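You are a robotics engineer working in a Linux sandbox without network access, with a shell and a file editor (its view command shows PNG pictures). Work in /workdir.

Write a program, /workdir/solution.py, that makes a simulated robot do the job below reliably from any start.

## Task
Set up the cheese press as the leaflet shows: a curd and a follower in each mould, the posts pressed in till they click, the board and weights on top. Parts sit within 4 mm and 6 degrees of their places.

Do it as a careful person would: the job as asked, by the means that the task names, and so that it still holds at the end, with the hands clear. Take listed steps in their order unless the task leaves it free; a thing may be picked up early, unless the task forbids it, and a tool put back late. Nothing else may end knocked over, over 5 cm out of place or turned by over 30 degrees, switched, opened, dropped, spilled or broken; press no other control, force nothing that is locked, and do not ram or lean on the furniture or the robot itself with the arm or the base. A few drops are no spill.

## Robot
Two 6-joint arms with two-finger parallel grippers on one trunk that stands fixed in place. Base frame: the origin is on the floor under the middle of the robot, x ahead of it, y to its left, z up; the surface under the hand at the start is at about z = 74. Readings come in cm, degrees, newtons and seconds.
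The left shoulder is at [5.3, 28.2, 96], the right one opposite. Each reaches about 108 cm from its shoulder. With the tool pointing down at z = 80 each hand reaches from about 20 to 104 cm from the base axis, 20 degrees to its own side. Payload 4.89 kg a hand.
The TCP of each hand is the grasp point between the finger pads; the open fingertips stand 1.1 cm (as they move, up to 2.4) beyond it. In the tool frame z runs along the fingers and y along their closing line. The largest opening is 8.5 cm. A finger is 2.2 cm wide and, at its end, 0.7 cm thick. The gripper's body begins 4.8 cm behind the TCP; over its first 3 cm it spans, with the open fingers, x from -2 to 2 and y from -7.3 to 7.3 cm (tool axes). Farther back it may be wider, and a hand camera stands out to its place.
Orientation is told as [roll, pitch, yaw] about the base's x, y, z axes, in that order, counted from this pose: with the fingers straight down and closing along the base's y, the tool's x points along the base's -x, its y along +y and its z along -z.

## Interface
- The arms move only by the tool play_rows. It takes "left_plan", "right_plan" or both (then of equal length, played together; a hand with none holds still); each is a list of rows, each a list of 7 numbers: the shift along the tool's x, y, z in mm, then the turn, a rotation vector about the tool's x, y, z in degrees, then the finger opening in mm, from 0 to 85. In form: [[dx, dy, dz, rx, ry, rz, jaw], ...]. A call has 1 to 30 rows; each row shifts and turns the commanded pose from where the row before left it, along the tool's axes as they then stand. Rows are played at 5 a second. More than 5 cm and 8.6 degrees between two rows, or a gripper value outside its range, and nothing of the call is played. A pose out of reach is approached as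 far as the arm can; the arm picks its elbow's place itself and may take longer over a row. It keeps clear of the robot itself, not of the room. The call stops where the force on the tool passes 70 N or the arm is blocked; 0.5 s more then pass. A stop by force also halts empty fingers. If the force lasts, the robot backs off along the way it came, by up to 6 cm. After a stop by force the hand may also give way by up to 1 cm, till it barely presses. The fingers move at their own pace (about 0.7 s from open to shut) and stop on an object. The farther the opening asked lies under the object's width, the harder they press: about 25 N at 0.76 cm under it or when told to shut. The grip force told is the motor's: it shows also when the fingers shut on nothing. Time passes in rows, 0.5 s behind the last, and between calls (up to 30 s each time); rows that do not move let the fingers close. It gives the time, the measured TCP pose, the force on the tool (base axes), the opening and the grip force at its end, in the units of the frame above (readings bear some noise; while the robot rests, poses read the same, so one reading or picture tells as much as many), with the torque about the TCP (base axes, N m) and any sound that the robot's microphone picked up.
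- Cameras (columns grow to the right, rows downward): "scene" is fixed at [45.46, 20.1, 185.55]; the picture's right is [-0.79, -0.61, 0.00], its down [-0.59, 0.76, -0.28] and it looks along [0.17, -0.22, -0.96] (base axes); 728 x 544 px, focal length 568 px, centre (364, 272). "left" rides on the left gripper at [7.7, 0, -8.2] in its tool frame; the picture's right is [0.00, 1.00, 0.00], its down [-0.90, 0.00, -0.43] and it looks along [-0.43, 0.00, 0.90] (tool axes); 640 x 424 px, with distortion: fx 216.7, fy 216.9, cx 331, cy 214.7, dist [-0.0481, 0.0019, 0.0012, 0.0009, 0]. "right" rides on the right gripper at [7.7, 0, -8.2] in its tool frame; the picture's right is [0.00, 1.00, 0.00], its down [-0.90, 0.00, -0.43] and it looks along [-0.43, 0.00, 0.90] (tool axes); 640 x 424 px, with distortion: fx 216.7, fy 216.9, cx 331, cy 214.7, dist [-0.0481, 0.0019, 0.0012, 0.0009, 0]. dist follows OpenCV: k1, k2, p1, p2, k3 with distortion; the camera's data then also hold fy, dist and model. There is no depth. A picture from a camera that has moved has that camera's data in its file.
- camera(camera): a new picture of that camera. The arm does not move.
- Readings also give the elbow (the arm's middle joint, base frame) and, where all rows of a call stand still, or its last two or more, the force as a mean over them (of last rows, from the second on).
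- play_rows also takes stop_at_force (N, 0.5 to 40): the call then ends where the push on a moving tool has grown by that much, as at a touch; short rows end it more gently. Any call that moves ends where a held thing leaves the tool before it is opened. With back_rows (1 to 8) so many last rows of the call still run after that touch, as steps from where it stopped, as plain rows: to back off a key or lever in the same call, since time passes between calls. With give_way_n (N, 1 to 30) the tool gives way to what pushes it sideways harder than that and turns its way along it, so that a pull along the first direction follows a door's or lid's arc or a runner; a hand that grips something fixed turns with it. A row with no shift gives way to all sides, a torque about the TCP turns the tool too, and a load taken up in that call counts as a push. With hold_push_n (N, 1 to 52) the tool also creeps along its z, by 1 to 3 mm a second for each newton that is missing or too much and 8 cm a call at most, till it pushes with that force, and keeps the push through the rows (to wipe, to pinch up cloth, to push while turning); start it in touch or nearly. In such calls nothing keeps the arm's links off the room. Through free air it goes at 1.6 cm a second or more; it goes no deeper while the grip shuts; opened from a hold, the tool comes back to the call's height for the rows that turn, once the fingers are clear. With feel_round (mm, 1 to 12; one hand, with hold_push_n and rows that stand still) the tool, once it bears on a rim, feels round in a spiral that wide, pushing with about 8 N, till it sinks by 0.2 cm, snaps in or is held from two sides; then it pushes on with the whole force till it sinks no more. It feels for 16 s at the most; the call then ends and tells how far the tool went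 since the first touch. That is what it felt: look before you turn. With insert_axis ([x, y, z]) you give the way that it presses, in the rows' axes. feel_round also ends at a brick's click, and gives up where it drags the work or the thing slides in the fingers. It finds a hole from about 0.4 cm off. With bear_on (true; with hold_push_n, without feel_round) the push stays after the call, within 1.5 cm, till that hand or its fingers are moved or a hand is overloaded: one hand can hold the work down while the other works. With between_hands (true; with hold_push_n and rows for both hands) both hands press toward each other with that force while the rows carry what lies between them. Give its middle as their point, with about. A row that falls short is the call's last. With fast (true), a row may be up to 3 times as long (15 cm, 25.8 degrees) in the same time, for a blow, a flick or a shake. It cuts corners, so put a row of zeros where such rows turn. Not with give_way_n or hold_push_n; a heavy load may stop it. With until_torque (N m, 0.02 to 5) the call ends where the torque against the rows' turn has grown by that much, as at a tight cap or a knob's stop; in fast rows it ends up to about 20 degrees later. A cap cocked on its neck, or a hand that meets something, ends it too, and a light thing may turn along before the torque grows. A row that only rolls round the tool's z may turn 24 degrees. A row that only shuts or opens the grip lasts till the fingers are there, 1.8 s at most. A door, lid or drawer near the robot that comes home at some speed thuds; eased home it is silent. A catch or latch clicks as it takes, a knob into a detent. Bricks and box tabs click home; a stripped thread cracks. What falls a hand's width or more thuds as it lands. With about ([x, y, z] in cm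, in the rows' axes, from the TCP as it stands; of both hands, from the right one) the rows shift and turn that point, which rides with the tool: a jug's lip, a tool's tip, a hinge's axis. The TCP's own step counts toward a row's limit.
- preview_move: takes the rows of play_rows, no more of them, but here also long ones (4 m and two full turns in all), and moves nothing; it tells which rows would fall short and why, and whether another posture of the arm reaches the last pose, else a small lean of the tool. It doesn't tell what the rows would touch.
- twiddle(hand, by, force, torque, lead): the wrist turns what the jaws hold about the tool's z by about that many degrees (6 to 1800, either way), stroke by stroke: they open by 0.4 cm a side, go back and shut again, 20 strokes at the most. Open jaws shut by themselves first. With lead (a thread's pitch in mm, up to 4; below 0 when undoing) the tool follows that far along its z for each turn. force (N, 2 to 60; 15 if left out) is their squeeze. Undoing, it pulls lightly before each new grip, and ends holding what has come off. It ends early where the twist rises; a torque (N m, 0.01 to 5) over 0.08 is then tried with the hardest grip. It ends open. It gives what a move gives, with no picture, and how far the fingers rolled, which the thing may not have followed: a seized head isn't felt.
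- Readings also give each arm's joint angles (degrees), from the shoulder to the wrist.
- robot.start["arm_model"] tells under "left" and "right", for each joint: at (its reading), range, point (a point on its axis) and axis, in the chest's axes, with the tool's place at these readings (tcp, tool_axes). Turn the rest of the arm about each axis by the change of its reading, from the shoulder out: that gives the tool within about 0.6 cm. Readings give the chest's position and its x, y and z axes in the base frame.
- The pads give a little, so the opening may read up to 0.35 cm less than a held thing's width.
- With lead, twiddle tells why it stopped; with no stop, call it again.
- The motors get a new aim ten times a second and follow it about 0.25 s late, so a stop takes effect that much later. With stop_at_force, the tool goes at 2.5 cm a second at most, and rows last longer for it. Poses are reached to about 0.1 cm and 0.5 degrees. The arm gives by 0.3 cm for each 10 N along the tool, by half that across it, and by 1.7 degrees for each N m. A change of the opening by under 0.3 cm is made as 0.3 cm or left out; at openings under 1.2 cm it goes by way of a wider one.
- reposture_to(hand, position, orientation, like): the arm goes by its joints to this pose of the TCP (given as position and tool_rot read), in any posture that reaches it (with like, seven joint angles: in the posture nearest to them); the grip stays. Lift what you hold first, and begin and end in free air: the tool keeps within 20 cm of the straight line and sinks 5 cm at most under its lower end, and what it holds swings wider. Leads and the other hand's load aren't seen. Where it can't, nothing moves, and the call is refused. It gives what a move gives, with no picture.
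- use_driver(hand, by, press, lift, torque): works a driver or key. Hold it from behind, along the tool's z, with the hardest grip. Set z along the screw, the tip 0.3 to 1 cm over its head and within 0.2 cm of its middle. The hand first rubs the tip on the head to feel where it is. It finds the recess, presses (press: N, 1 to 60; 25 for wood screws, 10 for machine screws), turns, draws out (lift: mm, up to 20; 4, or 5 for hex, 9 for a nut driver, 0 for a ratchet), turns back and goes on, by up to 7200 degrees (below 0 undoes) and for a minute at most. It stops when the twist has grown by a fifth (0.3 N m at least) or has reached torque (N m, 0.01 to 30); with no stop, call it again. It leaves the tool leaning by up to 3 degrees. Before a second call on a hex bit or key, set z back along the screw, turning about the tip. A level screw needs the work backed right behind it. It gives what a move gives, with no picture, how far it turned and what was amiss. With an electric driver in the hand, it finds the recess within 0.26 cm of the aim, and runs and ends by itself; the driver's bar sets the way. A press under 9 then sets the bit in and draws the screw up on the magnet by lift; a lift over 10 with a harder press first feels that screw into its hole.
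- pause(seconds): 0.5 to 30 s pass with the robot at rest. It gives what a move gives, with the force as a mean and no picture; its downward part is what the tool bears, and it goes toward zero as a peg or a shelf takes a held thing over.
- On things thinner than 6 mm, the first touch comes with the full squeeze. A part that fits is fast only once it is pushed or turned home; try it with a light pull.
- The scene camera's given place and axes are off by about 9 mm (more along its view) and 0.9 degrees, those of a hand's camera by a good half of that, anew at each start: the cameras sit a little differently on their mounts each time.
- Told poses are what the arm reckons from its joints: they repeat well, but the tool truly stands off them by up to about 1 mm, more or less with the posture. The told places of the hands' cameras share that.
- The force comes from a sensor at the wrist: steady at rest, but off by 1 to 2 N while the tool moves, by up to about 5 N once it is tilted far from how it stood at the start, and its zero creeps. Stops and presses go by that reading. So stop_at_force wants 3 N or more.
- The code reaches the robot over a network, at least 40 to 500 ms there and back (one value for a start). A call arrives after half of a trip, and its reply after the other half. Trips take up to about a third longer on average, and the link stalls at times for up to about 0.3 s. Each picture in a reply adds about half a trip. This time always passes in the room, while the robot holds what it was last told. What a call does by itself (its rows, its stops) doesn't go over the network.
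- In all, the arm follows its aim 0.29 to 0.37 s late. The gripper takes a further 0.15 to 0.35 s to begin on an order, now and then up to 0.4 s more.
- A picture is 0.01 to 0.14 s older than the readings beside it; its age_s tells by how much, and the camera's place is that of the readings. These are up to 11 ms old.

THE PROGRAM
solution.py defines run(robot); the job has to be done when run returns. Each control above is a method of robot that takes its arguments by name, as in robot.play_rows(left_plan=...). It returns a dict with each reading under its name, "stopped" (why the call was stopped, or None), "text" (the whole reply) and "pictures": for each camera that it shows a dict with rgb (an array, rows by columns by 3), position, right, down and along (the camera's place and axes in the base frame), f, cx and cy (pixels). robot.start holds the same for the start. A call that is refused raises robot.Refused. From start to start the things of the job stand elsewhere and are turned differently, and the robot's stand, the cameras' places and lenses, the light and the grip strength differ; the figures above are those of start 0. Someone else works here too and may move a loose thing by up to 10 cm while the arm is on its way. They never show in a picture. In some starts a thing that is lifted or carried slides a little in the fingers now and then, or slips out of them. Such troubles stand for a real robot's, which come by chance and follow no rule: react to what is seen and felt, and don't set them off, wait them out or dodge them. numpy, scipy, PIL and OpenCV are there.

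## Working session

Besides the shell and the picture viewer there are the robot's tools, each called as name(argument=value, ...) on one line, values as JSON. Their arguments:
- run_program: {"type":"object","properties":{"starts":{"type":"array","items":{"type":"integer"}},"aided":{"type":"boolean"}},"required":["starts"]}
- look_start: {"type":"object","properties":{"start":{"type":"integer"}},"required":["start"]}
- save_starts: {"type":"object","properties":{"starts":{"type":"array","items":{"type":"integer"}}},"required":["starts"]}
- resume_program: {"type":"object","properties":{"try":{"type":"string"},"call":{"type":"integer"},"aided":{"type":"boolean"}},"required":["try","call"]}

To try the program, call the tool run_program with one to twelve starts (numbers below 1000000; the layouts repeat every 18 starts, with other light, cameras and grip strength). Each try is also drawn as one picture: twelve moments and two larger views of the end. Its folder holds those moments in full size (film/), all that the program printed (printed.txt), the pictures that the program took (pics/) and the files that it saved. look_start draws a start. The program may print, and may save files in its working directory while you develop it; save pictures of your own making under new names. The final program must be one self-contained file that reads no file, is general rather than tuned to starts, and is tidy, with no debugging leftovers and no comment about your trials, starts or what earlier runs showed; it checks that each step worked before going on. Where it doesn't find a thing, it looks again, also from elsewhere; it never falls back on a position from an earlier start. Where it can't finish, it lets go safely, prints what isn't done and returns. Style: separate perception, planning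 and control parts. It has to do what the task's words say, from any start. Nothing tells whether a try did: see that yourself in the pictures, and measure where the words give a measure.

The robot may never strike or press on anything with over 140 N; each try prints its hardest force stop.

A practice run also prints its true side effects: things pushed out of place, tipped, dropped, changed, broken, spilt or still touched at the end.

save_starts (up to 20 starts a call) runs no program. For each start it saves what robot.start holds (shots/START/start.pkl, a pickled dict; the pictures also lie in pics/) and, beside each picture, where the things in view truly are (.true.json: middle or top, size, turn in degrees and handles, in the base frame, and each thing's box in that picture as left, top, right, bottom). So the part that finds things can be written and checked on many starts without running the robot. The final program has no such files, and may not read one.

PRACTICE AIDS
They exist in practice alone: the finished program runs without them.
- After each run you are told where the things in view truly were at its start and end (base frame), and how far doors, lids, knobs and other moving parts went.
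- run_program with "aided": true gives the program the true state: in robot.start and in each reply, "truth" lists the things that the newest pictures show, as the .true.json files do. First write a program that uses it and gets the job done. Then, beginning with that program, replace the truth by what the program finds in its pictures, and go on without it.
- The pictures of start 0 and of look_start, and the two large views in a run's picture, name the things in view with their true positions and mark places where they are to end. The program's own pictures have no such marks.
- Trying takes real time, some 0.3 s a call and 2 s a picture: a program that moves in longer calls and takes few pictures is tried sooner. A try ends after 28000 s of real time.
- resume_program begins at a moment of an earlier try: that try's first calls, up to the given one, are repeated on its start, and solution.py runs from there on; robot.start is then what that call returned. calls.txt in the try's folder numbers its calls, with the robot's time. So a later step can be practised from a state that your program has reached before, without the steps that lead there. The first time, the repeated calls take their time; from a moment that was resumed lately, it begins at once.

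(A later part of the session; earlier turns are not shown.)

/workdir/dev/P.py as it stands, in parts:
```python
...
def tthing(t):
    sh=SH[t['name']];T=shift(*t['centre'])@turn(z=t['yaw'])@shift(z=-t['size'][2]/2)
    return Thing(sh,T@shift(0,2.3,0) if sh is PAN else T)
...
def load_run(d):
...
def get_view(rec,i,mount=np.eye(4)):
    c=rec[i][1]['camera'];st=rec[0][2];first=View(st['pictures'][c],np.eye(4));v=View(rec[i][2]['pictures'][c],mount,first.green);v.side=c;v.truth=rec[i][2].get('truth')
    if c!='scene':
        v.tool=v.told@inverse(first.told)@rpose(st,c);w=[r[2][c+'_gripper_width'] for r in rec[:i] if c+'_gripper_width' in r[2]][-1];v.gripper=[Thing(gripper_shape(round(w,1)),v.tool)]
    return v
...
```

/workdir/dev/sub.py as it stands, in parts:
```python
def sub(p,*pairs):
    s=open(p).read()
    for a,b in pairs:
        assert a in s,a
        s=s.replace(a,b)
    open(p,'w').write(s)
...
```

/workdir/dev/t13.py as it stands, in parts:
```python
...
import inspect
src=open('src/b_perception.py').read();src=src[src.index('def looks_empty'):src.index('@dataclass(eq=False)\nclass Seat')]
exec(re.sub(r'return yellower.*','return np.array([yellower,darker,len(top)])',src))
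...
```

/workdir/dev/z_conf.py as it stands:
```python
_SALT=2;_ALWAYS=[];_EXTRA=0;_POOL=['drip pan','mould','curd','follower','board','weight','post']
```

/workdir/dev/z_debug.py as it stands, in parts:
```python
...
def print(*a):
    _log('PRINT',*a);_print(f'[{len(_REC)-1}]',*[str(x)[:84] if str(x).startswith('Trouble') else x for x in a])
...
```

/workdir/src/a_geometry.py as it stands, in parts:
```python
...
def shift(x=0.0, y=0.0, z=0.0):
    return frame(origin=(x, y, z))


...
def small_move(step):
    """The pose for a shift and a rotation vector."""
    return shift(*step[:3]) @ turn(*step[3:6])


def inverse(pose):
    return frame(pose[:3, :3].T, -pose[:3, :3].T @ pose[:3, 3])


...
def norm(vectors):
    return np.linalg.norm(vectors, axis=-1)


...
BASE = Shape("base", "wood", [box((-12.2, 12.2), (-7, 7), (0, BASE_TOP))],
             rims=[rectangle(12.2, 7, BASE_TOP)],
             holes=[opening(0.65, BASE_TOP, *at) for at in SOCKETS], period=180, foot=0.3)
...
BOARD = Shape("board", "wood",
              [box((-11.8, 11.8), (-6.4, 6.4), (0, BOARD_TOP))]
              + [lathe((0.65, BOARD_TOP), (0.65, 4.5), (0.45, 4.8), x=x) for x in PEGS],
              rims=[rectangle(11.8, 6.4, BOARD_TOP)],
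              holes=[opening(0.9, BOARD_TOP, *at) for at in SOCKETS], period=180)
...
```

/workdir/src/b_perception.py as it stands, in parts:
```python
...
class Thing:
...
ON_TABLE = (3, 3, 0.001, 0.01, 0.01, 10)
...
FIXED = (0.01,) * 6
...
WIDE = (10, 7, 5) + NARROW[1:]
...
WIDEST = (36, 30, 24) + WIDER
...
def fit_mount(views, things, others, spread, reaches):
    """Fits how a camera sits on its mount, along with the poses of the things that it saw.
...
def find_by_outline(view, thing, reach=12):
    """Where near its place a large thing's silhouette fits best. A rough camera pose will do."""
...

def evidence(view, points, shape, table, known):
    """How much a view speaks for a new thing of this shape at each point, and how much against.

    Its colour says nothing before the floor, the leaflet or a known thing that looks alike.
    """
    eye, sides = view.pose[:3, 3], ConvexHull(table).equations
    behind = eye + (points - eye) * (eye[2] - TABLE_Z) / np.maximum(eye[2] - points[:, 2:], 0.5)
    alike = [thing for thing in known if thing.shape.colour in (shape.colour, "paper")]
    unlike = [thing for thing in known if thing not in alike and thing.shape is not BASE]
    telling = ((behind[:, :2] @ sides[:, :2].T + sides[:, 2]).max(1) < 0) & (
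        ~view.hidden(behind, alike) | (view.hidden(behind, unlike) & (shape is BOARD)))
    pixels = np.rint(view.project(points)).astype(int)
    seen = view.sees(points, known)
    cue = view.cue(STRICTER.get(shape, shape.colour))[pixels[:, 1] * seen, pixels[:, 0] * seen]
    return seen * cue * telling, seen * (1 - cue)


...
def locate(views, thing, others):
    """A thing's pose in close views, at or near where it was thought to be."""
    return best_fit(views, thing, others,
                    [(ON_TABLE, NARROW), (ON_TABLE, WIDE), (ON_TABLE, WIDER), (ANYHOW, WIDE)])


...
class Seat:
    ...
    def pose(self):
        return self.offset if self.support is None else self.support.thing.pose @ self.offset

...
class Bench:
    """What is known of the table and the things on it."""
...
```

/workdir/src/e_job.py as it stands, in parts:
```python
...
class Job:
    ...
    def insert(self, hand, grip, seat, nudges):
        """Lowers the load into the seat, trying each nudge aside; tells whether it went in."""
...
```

```bash
cd /workdir && cat dev/t29.py dev/t30.py dev/P.py; ls dev; cat build.sh
```

```text
exec(open('dev/P.py').read())
runs={}
for f in sorted(glob.glob('runs/0*/log.txt')):
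    r=f.split('/')[1]
    if r>='009' and len(open(f).read())>9000:runs[r.split('_')[1]]=r
g=np.random.default_rng(1);W=[]
for run in list(runs.values())[int(sys.argv[1])::2]:
    rec=load_run(run);c=[i for i,r in enumerate(rec) if r[0]=='camera'];b=Bench(get_view(rec,c[0]));base=b.base.thing
    for k in(1,8):
        if any(rec[i][1]['camera']=='scene' for i in c[k:k+5]):continue
        for n in range(3):
            views=[get_view(rec,i) for i in c[k:k+5]];d=small_move(g.normal(0,[.35,.35,.7,.4,.4,.4])*(n>0))
            for v in views:v.pose=v.told=v.told@d
            f=find_by_outline(views[0],base);ch=f.pose@inverse(base.pose);things=[Thing(t.shape,ch@t.pose) for t in b.things]
            marks=[t for s in(BASE,BOARD) for t in things if t.shape is s];others=[t for t in things if t not in marks]
            m,marks,ag=fit_mount(views,marks,others,ON_TABLE,WIDEST);T=[tthing(t) for t in views[0].truth if t['name']=='cheese press base'][0]
            o=get_view(rec,c[k+5]);o.pose=ch@o.pose;a2=fit_mount([o],marks,others,FIXED,WIDE)[2][0]
            e=norm((marks[0].middle-T.middle)[:2]);W.append((f.match,min(ag),a2,e))
            if min(ag)<.9 or e>.2 or a2<.85:print(run,k,n,np.array(W[-1]),m[:3,3],flush=True)
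print(len(W),np.percentile(W,[0,5,50,100],axis=0))
import glob,re,sys,numpy as np
np.set_printoptions(precision=2,suppress=True)
for f in sorted(glob.glob('runs/0*/log.txt')):
    run=f.split('/')[1]
    if run<sys.argv[1]:continue
    E={'l':[],'r':[]}
    for l in open(f):
        m=re.match(r'\[\d+\]\s+([lr]) (\S+) \d+ t \S+ \[(.*?)\] \[(.*?)\]',l)
        if m:side,who,yaw=m[1],m[2],np.radians(float(m[4].split(',')[2]))
        m=re.search(r'(locate < observe|locate_held < aim) (post|mould|weight|follower) m0.[89].*ERR \[(.*?)\] tilt [01]\b',l)
        if m and ('feel' in who or 'held' in m[1]):
            e=np.array(m[3].split(),float);E[side].append([e[0]*np.cos(yaw)+e[1]*np.sin(yaw),-e[0]*np.sin(yaw)+e[1]*np.cos(yaw)])
    if E['l'] and E['r']:print(run[4:].replace('start',''),*[np.median(E[s],0) for s in 'lr'],end=' | ')
import sys,glob,pickle,time,json
sys.path[:0]=['.']
exec(''.join(open(f).read() for f in sorted(glob.glob('/workdir/src/[a-y]_*.py'))))
from PIL import Image
np.set_printoptions(precision=2,suppress=True,linewidth=200)
SH={'cheese press base':BASE,'drip pan':PAN,'cheese mould':MOULD,'curd round':CURD,'follower':FOLLOWER,'pressing board':BOARD,'iron weight':WEIGHT,'press post':POST}
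def tthing(t):
    sh=SH[t['name']];T=shift(*t['centre'])@turn(z=t['yaw'])@shift(z=-t['size'][2]/2)
    return Thing(sh,T@shift(0,2.3,0) if sh is PAN else T)
def overlay(view,things,others=(),scale=2,crop=None,hull=True):
    im=cv2.resize(np.clip(view.rgb,0,255).astype('u1'),None,fx=scale,fy=scale,interpolation=cv2.INTER_CUBIC)
    P=lambda p:tuple(int(round(x)) for x in np.clip((p+.5)*scale-.5,-9999,9999))
    for t in things:
        pts,n,w,top=model_edges(view,t.shape,t.pose);W=apply(t.pose,pts);w=w*view.sees(W,without(t,others));px=view.project(W)
        off,st=find_edges(view,t.shape,px,n,top,2)
        for p,a,o,s in zip(px,w,off,st):
            if a>0: cv2.circle(im,P(p),1 if scale>2 else 0,(0,255,0) if s>.3 and abs(o)<1 else (255,0,0),-1)
    for g in view.gripper if hull else []:
        for s in g.shape.solids:
            s=np.vstack([s[i]*(1-f)+s[j]*f for i in range(0,len(s),max(1,len(s)//20)) for j in range(0,i,max(1,len(s)//20)) for f in np.linspace(0,1,9)])
            px=view.project(apply(g.pose,s));px=px[view.holds(px,-80)]
            if len(px)>2:cv2.polylines(im,[cv2.convexHull((px*scale).astype('i4'))],True,(255,0,255))
    if crop is not None:
        c=P(np.array(crop[:2]));r=int(crop[2]*scale);im=cv2.warpAffine(im,np.float32([[1,0,r-c[0]],[0,1,r-c[1]]]),(2*r,2*r))
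    return im
def sheet(ims,n,out='/workdir/pics/a.png'):
    ims=list(ims)
    while len(ims)%n:ims.append(ims[0]*0)
    Image.fromarray(np.vstack([np.hstack(ims[i:i+n]) for i in range(0,len(ims),n)])).save(out)
def load_run(d):
    d=d if '/' in d else glob.glob(f'/workdir/runs/{d}')[0]
    rec=pickle.load(open(d+'/rec.pkl','rb'));files=sorted(glob.glob(d+'/pics/*.png'),key=lambda f:int(f.split('/')[-1].split('_')[0]))
    class Pic(dict):
        def __missing__(s,k): return np.array(Image.open(s['file']).convert('RGB'))
    js=[(f,json.load(open(f[:-3]+'json'))) for f in files]
    for name,k,rep in rec:
        for c,p in list(rep['pictures'].items()):
            m=[i for i,(f,j) in enumerate(js) if f.endswith(c+'.png') and np.allclose(j['position'],p['position'],atol=.011)]
            if m: rep['pictures'][c]=Pic(p,file=js.pop(m[0])[0])
    return rec
def rpose(rep,side): return frame(Rotation.from_euler('xyz',rep[side+'_tool_rot'],degrees=True).as_matrix(),rep[side+'_position'])@TOOL_DOWN
def get_view(rec,i,mount=np.eye(4)):
    c=rec[i][1]['camera'];st=rec[0][2];first=View(st['pictures'][c],np.eye(4));v=View(rec[i][2]['pictures'][c],mount,first.green);v.side=c;v.truth=rec[i][2].get('truth')
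    if c!='scene':
        v.tool=v.told@inverse(first.told)@rpose(st,c);w=[r[2][c+'_gripper_width'] for r in rec[:i] if c+'_gripper_width' in r[2]][-1];v.gripper=[Thing(gripper_shape(round(w,1)),v.tool)]
    return v
import re
def mounts(run):
    L=[l for l in open(f'/workdir/runs/{run}/log.txt') if 'fit_mount <' in l];rec=pickle.load(open(f'/workdir/runs/{run}/rec.pkl','rb'));M={'scene':np.eye(4)}
    for l in L:
        g=re.findall(r'\[([^\]]*)\]',l);side=rec[int(g[0])][1]['camera'] if len(g[3].split())>1 else 'scene'
        M[side]=small_move([*map(float,g[1].split()),*map(float,g[2].split())])
    return M
def rectify(v,pose,z,half,res):
    xs,ys=np.arange(-half[0],half[0],res),np.arange(half[1],-half[1],-res)
    im=sample(v.rgb,v.project(apply(pose,np.stack(np.meshgrid(xs,ys,[z]),-1)[:,:,0]))).astype('u1')
    return im,lambda x,y:(int(round((x+half[0])/res)),int(round((half[1]-y)/res)))
def stray_case(run,a,b,name,where=None):
    rec=load_run(run);M=mounts(run);cams=[i for i,r in enumerate(rec) if r[0]=='camera' and a<=i<=b]
    views=[get_view(rec,i,M[rec[i][1]['camera']]) for i in cams];tt=[]
    for w in views:
        for t in w.truth:
            if t['name'] in SH and not any(t['name']==u['name'] and norm(np.subtract(t['centre'],u['centre']))<1 for u in tt):tt.append(t)
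    first=[i for i,r in enumerate(rec) if r[0]=='camera'][0]
    bench=Bench(get_view(rec,first,M['scene']));fix=[t for t in bench.things if t.shape in(RACK,LEAFLET)]
    t=max([t for t in tt if name in t['name']],key=lambda t:t['tilt'] if where is None else -norm(np.subtract(t['centre'][:2],where)))
    return views,bench.table,fix+[tthing(u) for u in tt if u is not t],t
H.py
P.py
ba.py
c7.npy
col.py
geo.py
hem.txt
lib0.py
lib1.py
moves.py
ov.py
pic.py
replay.py
show.py
sub.py
t1.py
t10.py
t11.py
t12.py
t13.py
t14.py
t15.py
t16.py
t17.py
t18.py
t19.py
t2.py
t20.py
t21.py
t22.py
t23.py
t24.py
t25.py
t26.py
t27.py
t28.py
t29.py
t3.py
t30.py
t4.py
t5.py
t6.py
t7.py
t8.py
t9.py
x1.py
z_conf.py
z_debug.py
#!/bin/bash
cd /workdir
python - "$1" <<'P'
import glob,sys
s='\n\n\n'.join(open(f).read().strip('\n') for f in sorted(glob.glob('src/[a-y]_*.py')))+'\n'
if sys.argv[1]!='final': s+=open('dev/z_debug.py').read()+open('dev/z_conf.py').read()
open('solution.py','w').write(s)
P
python -c "import solution" && wc -l solution.py
```

```bash
cd /workdir && cat src/c_planning.py
```

```text
# =============================================================================
# Planning
# =============================================================================

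class Arm:
    """What one arm can reach, and where its links then are."""

    def __init__(self, start, side):
        model = start["arm_model"][side]
        chest = frame(np.array(start["chest axes"]).T, start["chest position"])
        joints, tcp = apply(chest, model["point"]), apply(chest, model["tcp"])
        across = chest[:3, :3] @ model["axis"][1]
        self.side = side
        self.shoulder = joints[0]
        self.upper = norm(np.cross(joints[3] - joints[1], across))
        self.fore = norm(np.cross(joints[4] - joints[3], across))
        self.offset = abs((joints[5] - joints[0]) @ across) * -np.sign(self.shoulder[1])
        tool_axis = (tcp - joints[6]) / norm(tcp - joints[6])
        self.knuckle = norm(np.cross(joints[5] - tcp, tool_axis))
        self.tool_length = (tcp - joints[5]) @ tool_axis
        self.home = shift(32, 1.5 * self.shoulder[1], TABLE_Z + 32) @ TOOL_DOWN

    def bearing(self, point):
        way = point - self.shoulder
        return np.degrees(np.arctan2(way[1], way[0])
                          - np.arcsin(np.clip(self.offset / norm(way[:2]), -1, 1)))

    def _wrist(self, tool):
        hand = tool[:3, 3] - self.tool_length * tool[:3, 2]
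        across = turn(z=self.bearing(hand))[:3, 1]
        knuckle = np.cross(tool[:3, 2], across)
        knuckle /= norm(knuckle) + 1e-9
        inner = hand - self.knuckle * knuckle
        return hand, inner, inner - self.offset * across, knuckle, across

    def strain(self, tool):
        """Zero for an easy pose, growing towards the arm's limits, infinite beyond them."""
        _, _, wrist, knuckle, across = self._wrist(tool)
        span = norm(wrist - self.shoulder)
        slack = self.upper + self.fore - span
        roll = np.degrees(np.arccos(np.clip(-tool[:3, 0] @ knuckle, -1, 1)))
        if slack < 0.7 or span < 22 or roll > 168 or abs(tool[:3, 2] @ across) > 0.85:
            return np.inf
        return 2 * ramp(slack, 3, 0.7) + ramp(roll, 150, 168) + roll / 400

    def undersides(self, tool):
        """Points on the lower side of the wrist and the forearm."""
        hand, inner, wrist, _, across = self._wrist(tool)
        back = (self.shoulder - wrist) / norm(self.shoulder - wrist)
        centres = [hand, inner, (inner + wrist) / 2, wrist, wrist + 8 * back, wrist + 16 * back]
        return (np.array(centres)[:, None] + LINK_BALL).reshape(-1, 3)

    def yaw(self, tool):
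        """The tool's turn about the upright, counted the way the wrist can follow."""
        bearing = self.bearing(tool[:3, 3] - self.tool_length * tool[:3, 2])
        return bearing + wrap(heading(swing(tool[:3, 2], -UP) @ tool) - bearing)


LINK_BALL = np.vstack([circle(6, -1, count=12), circle(4.2, -4.8, count=8), [[0, 0, -6]]])


def tool_pose(position, yaw, axis=-UP):
    return shift(*position) @ swing(-UP, axis / norm(axis)) @ turn(z=yaw) @ TOOL_DOWN


@lru_cache(maxsize=None)
def shape_points(shape):
    return surface_points(shape.solids, 1.5)


@lru_cache(maxsize=None)
def hand_points(width):
    """Points on the fingers, and on the rest of the hand, in the tool frame."""
    solids = gripper_solids(width)
    return surface_points(solids[:2], 0.6), surface_points(solids[2:] + [CAMERA_BODY], 1.4)


class Terrain:
    """The height of everything on the table, as maps with ever wider margins.

    doubt is how far the things may stand from where they are thought to be.
    """
    CELL, LOW, SIZE = 0.2, np.array([10.0, -100.0]), (1000, 700)
    MARGINS = (0.2, 0.6, 1.4, 2.4)

    def __init__(self, things, doubt=0.0):
        height = np.full(self.SIZE, TABLE_Z, np.float32)
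        for thing in things:
            for solid, faces in zip(thing.shape.solids, thing.shape.faces):
                cells = (apply(thing.pose, solid)[:, :2] - self.LOW) / self.CELL
                mask = cv2.fillConvexPoly(np.zeros(self.SIZE, np.uint8),
                                          cv2.convexHull((cells * 8).astype(np.int32)), 1, shift=3)
                planes = faces @ inverse(thing.pose)
                planes = planes[planes[:, 2] > 0.2]
                spots = np.c_[columns, rows] * self.CELL + self.LOW
                top = (-(spots @ planes[:, :2].T + planes[:, 3]) / planes[:, 2]).min(axis=1)
                height[rows, columns] = np.maximum(height[rows, columns], top)
        height = cv2.dilate(height, np.ones((2 * round(doubt / self.CELL) + 1,) * 2))
        sizes = [2 * round(margin / self.CELL) + 1 for margin in self.MARGINS]
        self.maps = [cv2.dilate(height, cv2.getStructuringElement(cv2.MORPH_ELLIPSE, (n, n)))
                     for n in sizes]

    def overlap(self, points, margin):
        """How far points must rise to be clear of everything, with the margin of that rank."""
        cells = np.rint((points[:, :2] - self.LOW) / self.CELL).astype(int)
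        cells = np.clip(cells, 0, np.array(self.SIZE[::-1]) - 1)
        return (self.maps[margin][cells[:, 1], cells[:, 0]] - points[:, 2]).max()


def pose_cost(arm, terrain, tool, width):
    """How awkward it is to come down to this pose from above; infinite if it can't be done."""
    cost = arm.strain(tool) + arm.strain(shift(z=4) @ tool)
    if cost == np.inf or tool[2, 2] > -0.45 or terrain.overlap(arm.undersides(tool), 3) > -1:
        return np.inf
    fingers, body = (apply(tool, points) for points in hand_points(width))
    for margin, penalty in enumerate((np.inf, 3.0, 1.0)):
        if (terrain.overlap(fingers, margin) > -0.1
                or terrain.overlap(body, margin + 1) > -0.3 * (margin + 1)):
            return cost + penalty
    return cost


HEADROOM = 2.5
LOWEST_FLIGHT = TABLE_Z + 7.5       # clears any loose part, wherever it may have been moved


def lift_needed(arm, terrain, tool, points):
    """How far a pose must be raised to move about freely with these points of the tool frame."""
    points = np.vstack([apply(tool, points), arm.undersides(tool)])
    return max(0.0, terrain.overlap(points, 3) + HEADROOM, LOWEST_FLIGHT - points[:, 2].min())


def plan_path(arm, terrain, start, goal, width, load=None):
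    """Up from one pose and across to above another, over all that stands between.

    load is a Thing with its pose in the tool frame. Gives two lists of poses, or None.
    """
    points = [*hand_points(width), hand_points(0.0)[0]]
    if load is not None:
        points.append(apply(load.pose, shape_points(load.shape)))
    points = np.vstack(points)
    way, yaws = goal[:3, 3] - start[:3, 3], (arm.yaw(start), arm.yaw(goal))
    aside = np.cross(UP, way) / (norm(way[:2]) + 1e-9)
    for bend in (0, 6, -6, 12, -12, 20, -20):
        count = 3 + int(max(norm(way) + 2 * abs(bend), abs(yaws[1] - yaws[0]) / 4,
                            20 * norm(goal[:3, 2] - start[:3, 2])) / 1.5)
        shares = np.linspace(0, 1, count)
        poses = [tool_pose(start[:3, 3] + s * way + bend * np.sin(np.pi * s) * aside,
                           yaws[0] + s * (yaws[1] - yaws[0]),
                           start[:3, 2] + s * (goal[:3, 2] - start[:3, 2])) for s in shares]
        lifts = [lift_needed(arm, terrain, pose, points) for pose in poses]
        poses = [shift(z=lift) @ pose for lift, pose in zip(arch(shares, lifts), poses)]
        if all(arm.strain(pose) < np.inf for pose in poses[0 if lifts[0] else 1:]):
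            return [[start, poses[0]], poses]
    return None


def arch(xs, ys):
    """The lowest curve without dips that passes over all the points."""
    kept = []
    for point in zip(xs, ys):
        while len(kept) > 1 and np.interp(kept[-1][0], *zip(kept[-2], point)) >= kept[-1][1]:
            kept.pop()
        kept.append(point)
    return np.interp(xs, *zip(*kept))


@dataclass(frozen=True)
class Grip:
    """A way to hold a part. The fingertips end at the point, in the part's frame."""
    point: tuple
    width: float
    approach: float         # the opening on the way to the part
    release: float          # the opening to let go with
    closing: tuple = (0,)   # the openings asked for in turn; small steps spare a soft part
    spins: tuple = tuple(range(0, 360, 15))
    cost: float = 0.0

    def tool(self, spin, pitch):
        """The tool's pose in the part's frame, leaning by pitch about the closing line."""
        corner = 1.1 * (np.cos(np.radians(pitch)) + abs(np.sin(np.radians(pitch))))
        return (shift(*self.point) @ shift(z=corner) @ turn(z=spin) @ turn(y=pitch) @ TOOL_DOWN
                @ shift(z=1.1 - fingertip(self.width)))


GRIPS = {
    PAN: [Grip((0, PAN_WALL_Y, 0.8), 0.28, 1.6, 1.3, spins=(0, 180)),
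          Grip((0, -6.5, 0.25), 2.8, 5.0, 3.8, spins=(90, 270), cost=3)],
    MOULD: [Grip((0, 0, 4.2), 6.0, 7.8, 6.9, closing=(5.4,))],
    CURD: [Grip((0, 0, 2.1), 4.9, 7.5, 5.8, closing=(5.6, 5.3, 5.0, 4.7, 4.4))],
    FOLLOWER: [Grip((0, 0, 2.8), 2.6, 5.5, 3.8)],
    POST: [Grip((0, 0, height), 1.6, 3.4, 3.0, cost=cost)
           for height, cost in ((12.8, 0), (9.5, 1), (6.0, 1))],
    BOARD: [Grip((0, 0, BOARD_TOP + 0.3), 1.3, 3.2, 2.6)],
    WEIGHT: [Grip((0, 0, 0.6), 5.5, 7.5, 6.5)],
}
RELAY_GRIPS = {     # only good for laying a part down elsewhere
    POST: [Grip((0, 0, height), 1.6, 2.3, 3.0, spins=(0, 10, 170, 180, 190, 350), cost=4)
           for height in np.linspace(0.4, 14.5, 10)],
    MOULD: [replace(GRIPS[MOULD][0], point=(0, 0, 1.5), cost=4)],
}
PUSH_GAP = 0.8
PITCHES = (0, 10, 20, 30, 38, 45, 53, 60, 75, 90, 105, 120, 135, 150)


@dataclass
class Transfer:
    """How one arm takes a thing and brings it to a goal."""
    cost: float
    arm: Arm
    thing: Thing
    grip: Grip
    pick: np.ndarray
    place: np.ndarray

    @property
    def load(self):
        return Thing(self.thing.shape, inverse(self.pick) @ self.thing.pose)


def grips(shape, goal):
    return GRIPS[shape] + (RELAY_GRIPS.get(shape, []) if tilt(goal) > 45 else [])


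def with_level_side(thing):
    """A round thing's pose, spun about its axis so that its y axis is level."""
    if thing.shape.period or tilt(thing.pose) < 1:
        return thing.pose
    return thing.pose @ turn(z=np.degrees(np.arctan2(thing.pose[2, 1], thing.pose[2, 0])))


def raised_clear(terrain, tool, widths, most):
    """The pose, lifted by at most so much to get the fingertips off what is under them."""
    lift = max(terrain.overlap(apply(tool, hand_points(width)[0]), 0) for width in widths) + 0.2
    return shift(z=np.clip(lift, 0, most)) @ tool


def holds(arm, terrain, thing, grip, pitch, opening, leeway=0.0):
    """The cost, spin and tool pose of each way to hold the thing with this grip and pitch.

    leeway is how far the fingers may stay above their place where something is in their way.
    """
    lying, pose = 30 < tilt(thing.pose) < 150, with_level_side(thing)
    for spin in grip.spins:
        local = grip.tool(spin, pitch)
        tool = pose @ local
        if abs(tool[2, 1]) > (0.2 if lying and not thing.shape.period else 0.6):
            continue
        tool = raised_clear(terrain, tool, (grip.width, opening), 1.0 if lying else leeway)
        cost = (pose_cost(arm, terrain, tool, opening) + 3 * abs(tool[2, 1])
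                + 4 * sum(abs(miss @ tool[:3, 1]) > 0.6 for miss in thing.misses))
        if cost < np.inf and thing.shape.distance(
                apply(local, hand_points(grip.width)[1])).min() > 0.05:
            yield cost, spin, tool


def plan_transfer(tools, thing, goal, terrain):
    """The easiest way to bring a thing to a goal in one go, or None.

    tools gives the present pose of each arm that may do it.
    """
    shape, best = thing.shape, None
    for lean in PITCHES:
        lean_cost = lean / 12 if tilt(thing.pose) < 30 else 0.0
        if lean > 65 + tilt(goal) or (best is not None and best.cost < lean_cost):
            break
        options = []
        for arm, grip, pitch in product(tools, grips(shape, goal), {lean, -lean}):
            picks = list(holds(arm, terrain, thing, grip, pitch, grip.approach))
            places = picks and list(holds(arm, terrain, Thing(shape, goal), grip, pitch,
                                          grip.release, leeway=5.0 * (shape is CURD)))
            yaw, yaws = arm.yaw(tools[arm]), [arm.yaw(tool) for _, _, tool in places]
            for pick_cost, pick_spin, pick in picks:
                pick_yaw = arm.yaw(pick)
                for (place_cost, spin, place), place_yaw in zip(places, yaws):
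                    if not shape.period or (spin - pick_spin) % shape.period == 0:
                        turning = (abs(pick_yaw - yaw) + abs(place_yaw - pick_yaw)) / 300
                        leaning = lean_cost or 6 * (1 + max(pick[2, 2], place[2, 2]))
                        cost = leaning + grip.cost + pick_cost + place_cost + turning
                        options.append(Transfer(cost, arm, thing, grip, pick, place))
        for option in sorted(options, key=lambda option: option.cost)[:6]:
            if best is not None and best.cost < option.cost:
                break
            if plan_path(option.arm, terrain, option.pick, option.place, option.grip.width,
                         option.load):
                best = option
                break
    return best


def plan_relay(tools, thing, goal, terrain, spots):
    """The best of the spots at which to set a thing down and take it anew, or None."""
    options = []
    for spot in sorted(spots, key=lambda spot: norm(spot[:2, 3] - (55, 0)))[:60]:
        onward = plan_transfer(tools, Thing(thing.shape, spot), goal, terrain)
        first = onward and plan_transfer(tools, thing, spot, terrain)
        if first:
            options.append((first.cost + onward.cost, spot))
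        if len(options) == 8:
            break
    return min(options, key=lambda option: option[0])[1] if options else None


def hold_cost(arms, terrain, thing):
    """How awkward it is to take a thing from about straight above; infinite if it can't be done."""
    leans = [lean for lean in PITCHES if abs(lean - tilt(thing.pose)) < 35]
    ways = product(arms, grips(thing.shape, thing.pose), leans, (1, -1))
    return min((cost + grip.cost for arm, grip, lean, sign in ways
                for cost, _, _ in holds(arm, terrain, thing, grip, sign * lean, grip.approach)),
               default=np.inf)


def pushers(arms, terrain, thing, course):
    """The cost, arm and tool pose of each way to set shut fingertips down behind a thing."""
    track = shift(*thing.middle[:2], TABLE_Z) @ turn(z=course)
    rear = apply(inverse(track) @ thing.pose, thing.shape.corners)[:, 0].min()
    axes = np.vstack([-UP, circle(0.3, -1, count=8), circle(0.7, -1, count=8)])
    for aside, yaw, axis in product((0, 0.5, -0.5), range(0, 360, 90), axes):
        tool = tool_pose((0, aside, 0), yaw, axis) @ shift(z=-fingertip(0))
        fingers = apply(tool, hand_points(0.0)[0])
        lift = 0.35 - fingers[:, 2].min()
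        front = fingers[fingers[:, 2] + lift < 2 * (thing.middle[2] - TABLE_Z), 0].max()
        tool = track @ shift(rear - front - PUSH_GAP, 0, lift) @ tool
        for arm in arms:
            cost = pose_cost(arm, terrain, tool, 0.0) + 2 * abs(aside) + norm(axis[:2])
            if cost < np.inf:
                yield cost, arm, tool


def slides(thing, ahead, others, table):
    """The thing after each cm that it can slide ahead, perhaps brushing past others."""
    for distance in range(1, 17):
        moved = Thing(thing.shape, shift(*distance * ahead) @ thing.pose)
        surface = apply(moved.pose, shape_points(thing.shape))
        if (inset(table, moved.middle) < min(8, inset(table, thing.middle))
                or any(other.distance(surface).min() < -0.3 - distance / 25 for other in others)):
            return
        yield distance, moved


def plan_shove(arms, thing, others, table):
    """How to push a hemmed-in thing free: the arm, its first pose and its shift; or None."""
    before, after = Terrain([thing, *others]), Terrain(others)
    least, best = np.inf, None
    for angle in range(0, 360, 90 if thing.shape is POST else 30):
        course = heading(with_level_side(thing)) + angle
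        ahead, options = turn(z=course)[:3, 0], list(pushers(arms, before, thing, course))
        for distance, moved in slides(thing, ahead, others, table):
            way = (distance + PUSH_GAP) * ahead
            options = [(cost, arm, tool) for cost, arm, tool in options
                       if pose_cost(arm, after, shift(*way) @ tool, 0.0) < np.inf]
            if not options:
                break
            cost, arm, tool = min(options, key=lambda option: option[0])
            cost += hold_cost(arms, after, moved) + 0.1 * abs(distance - 6)
            if cost < least:
                least, best = cost, (arm, tool, way)
    return best


def plan_press(tools, post, others):
    """The arm and the pose with which shut fingertips rest on top of a post, or None."""
    terrain, top = Terrain(others), apply(post.pose, POST.height * UP)
    options = []
    for arm, spin, lean, sign in product(tools, range(0, 360, 15), PITCHES, (1, -1)):
        corner = 1.0 * sign * (lean > 0)
        tool = (shift(*top) @ turn(z=spin) @ turn(y=sign * lean) @ TOOL_DOWN
                @ shift(corner, 0, -fingertip(0)))
        cost = (pose_cost(arm, terrain, shift(z=0.5) @ tool, 0.0) + lean / 8
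                + abs(arm.yaw(tool) - arm.yaw(tools[arm])) / 300
                + norm(tool[:3, 3] - tools[arm][:3, 3]) / 100)
        options.append((cost, arm, tool))
    cost, arm, tool = min(options, key=lambda option: option[0])
    return (arm, tool) if cost < np.inf else None


def plan_look(arm, terrain, target, height, yaw=0.0, lean=0.0):
    """A pose from which the hand's camera sees the target from about that height above it.

    yaw is counted from the arm's bearing, and the tool leans outwards by lean.
    """
    bearing = arm.bearing(target)
    outward, ahead = turn(z=bearing)[:3, 0], turn(z=bearing + yaw)[:3, 0]
    attitude = tool_pose((0, 0, 0), bearing + yaw, np.tan(np.radians(lean)) * outward - UP)
    for back in range(0, 40, 2):
        eye = target + height * (UP - 0.1 * ahead) - (back + height * lean / 80) * outward
        tool = shift(*(eye - apply(attitude, CAMERA_EYE))) @ attitude
        tool = shift(z=lift_needed(arm, terrain, tool, np.vstack(hand_points(8.5)))) @ tool
        if arm.strain(tool) < 1.8:
            return tool
    return None
```

```bash
cd /workdir && cat src/d_control.py dev/z_debug.py dev/z_conf.py lq dev/sub.py; df -h . | tail -1; ls runs | wc -l
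```

```text
# =============================================================================
# Control
# =============================================================================

class Trouble(Exception):
    """A step did not go as planned."""


def between(start, end, share):
    position = start[:3, 3] + share * (end[:3, 3] - start[:3, 3])
    return frame((start @ turn(*share * rotation_vector(inverse(start) @ end)))[:3, :3], position)


def paced(poses, pace):
    """Poses along a path, one for each row, that start and end gently."""
    steps = [inverse(a) @ b for a, b in zip(poses, poses[1:])]
    run = np.cumsum([0] + [max(norm(step[:3, 3]) / pace, norm(rotation_vector(step)) / 7.5, 1e-6)
                           for step in steps])
    count = 1 if run[-1] < 0.3 else int(np.ceil(run[-1] + 2))
    speeds = np.minimum(np.minimum(np.arange(count), np.arange(count)[::-1]) + 0.5, 2)
    marks = np.interp(np.cumsum(speeds) / speeds.sum() * run[-1], run, np.arange(len(poses)))
    indices = np.minimum(marks.astype(int), len(steps) - 1)
    return [between(poses[i], poses[i + 1], mark - i) for i, mark in zip(indices, marks)]


class Camera:
    def __init__(self, robot, name):
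        self.robot, self.name, self.mount = robot, name, np.eye(4)
        self.first = View(robot.start["pictures"][name], self.mount)

    def look(self):
        picture = self.robot.camera(camera=self.name)["pictures"][self.name]
        return View(picture, self.mount, self.first.green)


class Hand:
    """Moves one arm and keeps its latest readings."""

    def __init__(self, robot, side):
        self.robot, self.side = robot, side
        self.arm = Arm(robot.start, side)
        self.camera = Camera(robot, side)
        self.load = None        # what it holds, with the pose in the tool frame
        self.clicked = False
        self.opening = self._grasped_width = min(robot.start[f"{side}_gripper_width"], 8.5)
        self._read(robot.start)
        self._camera_to_tool = inverse(self.camera.first.told) @ self.pose

    def _read(self, reply):
        axes = Rotation.from_euler("xyz", reply[f"{self.side}_tool_rot"], degrees=True).as_matrix()
        self.pose = frame(axes, reply[f"{self.side}_position"]) @ TOOL_DOWN
        self.width = reply[f"{self.side}_gripper_width"]
        self.squeeze = reply[f"{self.side}_grasp_force"]
        self.clicked |= any(word in str(reply.get("heard", "")) for word in ("snap", "click"))
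        slack = self.squeeze < 0.4 and self.width < self.opening + 0.1
        if slack or self.width < max(self._grasped_width - 0.8, 0.12):
            self.load = None

    @property
    def gripping(self):
        return self.squeeze > 0.6 and self.width > 0.14

    def _play(self, poses, **options):
        """Plays one row for each pose; gives the reason why that was stopped, or None."""
        steps = [inverse(a) @ b for a, b in zip([self.pose] + poses, poses)]
        rows = [[*map(float, 10 * step[:3, 3]), *map(float, rotation_vector(step)),
                 10.0 * self.opening] for step in steps]
        for first in range(0, len(rows), 30):
            plan = {f"{self.side}_plan": rows[first:first + 30]}
            try:
                reply = self.robot.play_rows(**plan, **options)
            except self.robot.Refused as refusal:
                raise Trouble(f"a move was refused: {refusal}") from refusal
            self._read(reply)
            if reply["stopped"]:
                return reply["stopped"]
        return None

    def follow(self, legs, pace=4.5):
        poses = [pose for leg in legs if not np.allclose(leg[0], leg[-1], atol=0.002)
                 for pose in paced(leg, pace)]
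        stopped = self._play(poses + poses[-1:])
        if stopped:
            raise Trouble(f"a move was {stopped}")

    def move_to(self, pose, pace=2.0):
        self.follow([[self.pose, pose]], pace)

    def rise(self, height, pace=2.0):
        self.move_to(shift(z=height) @ self.pose, pace)

    def adjust(self, pose, point):
        """Brings a point of the tool frame to its place at that pose; tells if it was close.

        A slight turn is left out, since the arm turns less exactly than it shifts.
        """
        error = apply(pose, point) - apply(self.pose, point)
        slight = norm(rotation_vector(inverse(self.pose) @ pose)) < 0.45
        self.move_to(shift(*error) @ self.pose if slight else pose)
        return slight and norm(error[:2]) < 0.2

    def feel_along(self, way, force, step):
        """Shifts the tool slowly; tells whether something stopped it on the way."""
        shares = np.linspace(0, 1, 2 + int(norm(way) / step))[1:]
        stopped = self._play([shift(*s * way) @ self.pose for s in shares], stop_at_force=force)
        if stopped and "force" not in stopped:
            raise Trouble(f"a move was {stopped}")
        return bool(stopped)

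    def feel_down(self, height, force, step=0.3):
        return self.feel_along(min(height - self.pose[2, 3], 0.0) * UP, force, step)

    def sink_to(self, height):
        """Lowers the tool till it bears, letting guides lead it; tells if that is at the height."""
        for _ in range(5):
            before = self.pose[2, 3]
            self.feel_down(height - 0.3, 6)
            if self.pose[2, 3] < height + 0.3 or self.pose[2, 3] > before - 0.06:
                break
        return self.pose[2, 3] < height + 0.3

    def rub(self, radius):
        """Goes once round a small circle while bearing down lightly."""
        ring = [shift(*point) @ self.pose for point in circle(radius, 0, count=16)]
        self._play([self.pose] + ring + ring[:2] + [self.pose],
                   hold_push_n=5, insert_axis=[*map(float, -self.pose[2, :3])])

    def press(self, force):
        """From a touch, pushes straight down with this force by loading the arm's spring."""
        touch, axis = self.pose, self.pose[:3, 2]
        give = -0.015 * force * (UP + axis[2] * axis)
        ramp_up = [shift(*share * give) @ touch for share in np.linspace(0, 1, 9)]
        self._play(ramp_up + ramp_up[-1:] * 2 + ramp_up[::-2])

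    def open_to(self, opening):
        self.opening, self.load = float(opening), None
        if self._play([self.pose] * 2):
            self._play([self.pose] * 3)

    def grasp(self, thing, grip):
        """Shuts the fingers on a thing; tells whether they have it."""
        for opening in grip.closing:
            self.open_to(opening)
        if self.gripping and grip.width - 0.8 < self.width < grip.width + 0.35:
            self.load = Thing(thing.shape, inverse(self.pose) @ thing.pose)
            self._grasped_width = self.width
        return self.load is not None

    def look(self):
        view = self.camera.look()
        view.tool = self.pose = view.told @ self._camera_to_tool
        view.gripper = [Thing(gripper_shape(round(self.width, 1)), view.tool)]
        return view


# ---------------------------------------------------------------- development only
import pickle as _pk, traceback as _tb, sys as _sys, time as _time
np.set_printoptions(precision=2, suppress=True, linewidth=200)
_SH={'cheese press base':BASE,'drip pan':PAN,'cheese mould':MOULD,'curd round':CURD,'follower':FOLLOWER,'pressing board':BOARD,'iron weight':WEIGHT,'press post':POST}
_DUE=[];_DROPS={};_REC=[];_LOG=[];_TRUTH=[[]]
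def _log(*a):
    _LOG.append(f'[{len(_REC)-1}] '+' '.join(str(x) for x in a))
class _Robot:
    def __init__(s,r):
        s.r=r;s.start=r.start;s.Refused=r.Refused;s.keep('start',{},r.start)
    def keep(s,name,k,rep):
        d=dict(rep);d['pictures']={c:{a:b for a,b in p.items() if a!='rgb'} for c,p in rep.get('pictures',{}).items()}
        _REC.append((name,k,d))
        if name=='camera':_TRUTH[0]=rep.get('truth') or []
    def __getattr__(s,name):
        def f(**k):
            fr=[f.name for f in _tb.extract_stack()[-6:]]
            if name=='play_rows' and _DUE and fr[-5:-2]==['put','travel','follow']:
                key=[x for x in k if x.endswith('_plan')][0];rows=k[key];n=int(_DUE.pop()*len(rows));w=_REC[-1][2][key[:-5]+'_gripper_width']
                k={key:(rows[:n]+[r[:6]+[min(85,10*w+12)] for r in (rows+[[0]*7]*3)[n:n+3]])[:30]};rep=s.r.play_rows(**k);s.keep(name,k,rep)
                k={key:[[0]*6+[min(85,10*w+12)]]*3};rep=s.r.play_rows(**k);s.keep(name,k,rep)
                k={key:[[0]*6+[rows[0][6]]]*3};rep=s.r.play_rows(**k);rep['stopped']=f'TEST DROP row {n}/{len(rows)}'
            else: rep=getattr(s.r,name)(**k)
            s.keep(name,k,rep)
            if name=='play_rows':
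                side='left' if 'left_plan' in k else 'right';rows=k[side+'_plan']
                who=[fr.name for fr in _tb.extract_stack()[-6:-2]]
                _log('   ',side[0],'/'.join(who[-3:]),len(rows),'t',rep['t'],rep[side+'_position'],rep[side+'_tool_rot'],'F',rep[side+'_contact_force'],'w',rep[side+'_gripper_width'],rep[side+'_grasp_force'],'STOP '+rep['stopped'][:110] if rep['stopped'] else '',*[l for l in rep['text'].split('\n') if 'heard' in l])
            return rep
        return f
def _err(t,pose=None):
    if t is None: return 'None'
    pose=t.pose if pose is None else pose
    c=apply(pose,t.shape.middle+([0,-2.3,0] if t.shape is PAN else [0,0,.3] if t.shape is BASE else 0))
    s=f'{t.shape.name} m{t.match:.2f} at {c} h{heading(pose):.1f} t{tilt(pose):.1f}'
    T=[x for x in _TRUTH[0] if _SH.get(x['name']) is t.shape]
    if T:
        x=min(T,key=lambda x:norm(c-x['centre']));s+=f" ERR {c-x['centre']} tilt {x['tilt']}"+(f" dyaw {wrap(heading(pose)-x['yaw'],360 if t.shape is not BOARD else 180):.1f}" if t.shape.period else '')
    return s
def _wrap(name,show):
    old=globals()[name]
    def new(*a,**k):
        r=old(*a,**k);caller=_sys._getframe(1).f_code.co_name
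        m=show(caller,r,*a)
        if m:_log(name,'<',caller,m)
        return r
    globals()[name]=new
_wrap('fit',lambda c,r,*a:None if c in('search','fitted','<genexpr>','<listcomp>','locate','is_gone','best_fit','locate_held','find_stray') else _err(r))
_wrap('best_fit',lambda c,r,*a:None if c=='locate' else _err(r))
_wrap('locate',lambda c,r,*a:_err(r))
_wrap('locate_held',lambda c,r,v,l,*a:_err(r,v.tool@r.pose)+f' shift {r.pose[:3,3]-l.pose[:3,3]} rot {rotation_vector(r.pose@inverse(l.pose))}')
_wrap('search',lambda c,r,v,sh,*a:sh.name+': '+' | '.join(_err(t) for t in r[:4] if t.match>.2))
_wrap('fit_mount',lambda c,r,*a:f'{r[0][:3,3]} {rotation_vector(r[0])} agree {np.array(r[2])} '+' | '.join(_err(t) for t in r[1][:2]))
_wrap('plan_transfer',lambda c,r,*a:None if c in('<genexpr>','<listcomp>','plan_relay') else r and f'{r.arm.side} cost {r.cost:.1f} lean {180-tilt(r.pick):.0f} {180-tilt(r.place):.0f} yaw {r.arm.yaw(r.pick):.0f} {r.arm.yaw(r.place):.0f} grip {r.grip.width}')
_wrap('looks_empty',lambda c,r,*a:str(r))
_put=Job.put
def put(self,plan,seat):
    q=_DROPS.get(seat.shape.name)
    if q and seat.support is not None:
        f=q.pop(0)
        if f is not None:_DUE.append(f)
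    return _put(self,plan,seat)
Job.put=put
_wrap('find_stray',lambda c,r,*a:_err(r))
_wrap('right_way_round',lambda c,r,*a:_err(r))
_wrap('plan_shove',lambda c,r,*a:'None' if r is None else f'{r[0].side} {r[1][:3,3]} {r[2]}')
_wrap('plan_relay',lambda c,r,*a:'None' if r is None else f'{r[:3,3]} t{tilt(r):.0f}')
def _schedule(start):
    g=np.random.default_rng(int(abs(start['left_position'][0]*1e4+start['left_position'][1]*100))+_SALT)
    names=list(_ALWAYS)+list(g.choice(_POOL,_EXTRA,replace=False)) if _EXTRA else _ALWAYS
    for n in names:
        c=[v for k,v in STOCK.items() if k.name==n][0];_DROPS[str(n)]=_DROPS.get(n,[])+[None]*int(g.integers(c if list(names).count(n)==1 else 2))+[round(float(g.uniform(.1,.85)),2)]
    if _DROPS:_print(_DROPS)
_run=run;_print=print
def print(*a):
    _log('PRINT',*a);_print(f'[{len(_REC)-1}]',*[str(x)[:84] if str(x).startswith('Trouble') else x for x in a])
def run(robot,save=True):
    _schedule(robot.start);r=_Robot(robot);t0=_time.process_time()
    try:_run(r)
    except Exception:
        print(_tb.format_exc()[-700:])
        if save:
            for c in('scene','left','right'):r.camera(camera=c)
    _print('calls',len(_REC),'pics',sum(x[0]=='camera' for x in _REC),'cpu',round(_time.process_time()-t0),'snaps',sum('snap' in x[2].get('text','') for x in _REC))
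    if save:
        open('log.txt','w').write('\n'.join(_LOG)+'\n');_pk.dump(_REC,open('rec.pkl','wb'))
_SALT=2;_ALWAYS=[];_EXTRA=0;_POOL=['drip pan','mould','curd','follower','board','weight','post']
#!/bin/bash
# compact log: lq RUN from to [exclude]
W=${W:-165} /workdir/lg $1 $2 $3 "refit\|< review\|search <\|follow_base\|park/\|look_at/\|${4:-XXXX}" | sed 's/ t [0-9.]* / /; s/locate_held < aim /held /; s/STOP force.*/STOP/; s/plan_transfer < //; s/locate < //; s/ dyaw.*shift/ shift/; s/ h-*[0-9.]* t/ t/'
def sub(p,*pairs):
    s=open(p).read()
    for a,b in pairs:
        assert a in s,a
        s=s.replace(a,b)
    open(p,'w').write(s)
def cut(p,a,b,new):
    s=open(p).read();i=s.index(a);j=s.index(b,i) if b else len(s);open(p,'w').write(s[:i]+new+s[j:])
/dev/vda        252G  4.9G   77G   7% /
64
```

```bash
cd /workdir && python - <<'P'
import sys;sys.path.insert(0,'dev')
from sub import *
sub('src/b_perception.py',('''def evidence(view, points, shape, table, known):''','''def fit_hand_mount(views, base, things):
    """Fits a hand camera's mount to views of the base, on a map that may be off as a whole.

    Gives the mount, the correction of the map, the large things as fitted, and the agreement.
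    """
    def corrected(found, *shapes):
        change = found.pose @ inverse(base.pose)
        moved = [Thing(thing.shape, change @ thing.pose) for thing in things]
        marks = [thing for shape in shapes for thing in moved if thing.shape is shape]
        return marks, [thing for thing in moved if thing not in marks]

    def remount(mount):
        for view in views:
            view.pose = view.told @ mount

    tries = []
    for depth in (0.0, 1.3, -1.3):
        remount(shift(z=depth))
        found = find_by_outline(views[0], base)
        tries.append(fit_mount(views, *corrected(found, BASE), ON_TABLE, WIDEST))
    mount, (found,), _ = max(tries, key=lambda outcome: np.mean(outcome[2]))
    remount(mount)
    marks, others = corrected(found, BASE, BOARD)
    marks = [locate(views, mark, others) for mark in marks]
    marks = [mark for mark in marks if mark.shape is BASE or mark.match > 0.4]
    mount, marks, agreement = fit_mount(views, marks, others, ON_TABLE, WIDE)
    return mount, marks, others, min(agreement)


def evidence(view, points, shape, table, known):'''))
open('dev/t29.py','w').write('''exec(open('dev/P.py').read())
runs={}
for f in sorted(glob.glob('runs/0*/log.txt')):
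    r=f.split('/')[1]
    if r>='009' and (len(open(f).read())>9000 or r>='022'):runs[r.split('_')[1]]=r
g=np.random.default_rng(1);W=[]
for run in list(runs.values())[::-1][int(sys.argv[1])::2]:
    rec=load_run(run);c=[i for i,r in enumerate(rec) if r[0]=='camera'];b=Bench(get_view(rec,c[0]));base=b.base.thing
    for k in(1,8):
        if len(c)<k+6 or any(rec[i][1]['camera']!=rec[c[k]][1]['camera'] for i in c[k:k+5]):continue
        for n in range(3):
            views=[get_view(rec,i) for i in c[k:k+5]];d=small_move(g.normal(0,[.35,.35,.7,.4,.4,.4])*(n>0))
            for v in views:v.pose=v.told=v.told@d
            t0=time.time();m,marks,others,ag=fit_hand_mount(views,base,b.things);dt=time.time()-t0
            T=[tthing(t) for t in views[0].truth if t['name']=='cheese press base'][0]
            o=get_view(rec,c[k+5]);o.pose=marks[0].pose@inverse(base.pose)@o.pose;a2=fit_mount([o],marks,others,FIXED,WIDE)[2][0]
            e=norm((marks[0].middle-T.middle)[:2]);W.append((len(marks),ag,a2,e,dt))
            if ag<.88 or e>.2 or a2<.85 or len(marks)<2:print(run,k,n,np.array(W[-1]),m[:3,3],flush=True)
print(len(W),np.percentile(W,[0,5,50,100],axis=0))
''')
P
(OMP_NUM_THREADS=1 timeout 560 python dev/t29.py 0 > /tmp/a0.txt 2>&1 & OMP_NUM_THREADS=1 timeout 560 python dev/t29.py 1 > /tmp/a1.txt 2>&1; wait); cat /tmp/a0.txt /tmp/a1.txt
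```

```text
021_start5 1 0 [2.   0.39 0.53 0.07 1.93] [-0.21 -0.12  1.04]
021_start5 1 1 [2.   0.39 0.53 0.07 1.88] [-0.61 -0.13  0.71]
021_start5 1 2 [2.   0.39 0.53 0.07 1.95] [-0.36 -0.67  2.64]
87 [[2.   0.39 0.53 0.01 1.49]
 [2.   0.89 0.86 0.02 1.52]
 [2.   0.98 0.92 0.08 1.58]
 [2.   1.   1.   0.16 1.95]]
010_start9 8 0 [2.   0.76 0.93 0.04 2.2 ] [-0.11  0.25  0.47]
010_start9 8 1 [2.   0.76 0.93 0.04 2.2 ] [-0.07  0.23  0.62]
010_start9 8 2 [2.   0.75 0.93 0.04 1.7 ] [-0.47  0.46  0.27]
84 [[2.   0.75 0.87 0.01 1.47]
 [2.   0.93 0.89 0.02 1.49]
 [2.   0.99 0.95 0.07 1.6 ]
 [2.   1.   0.99 0.12 2.2 ]]
```

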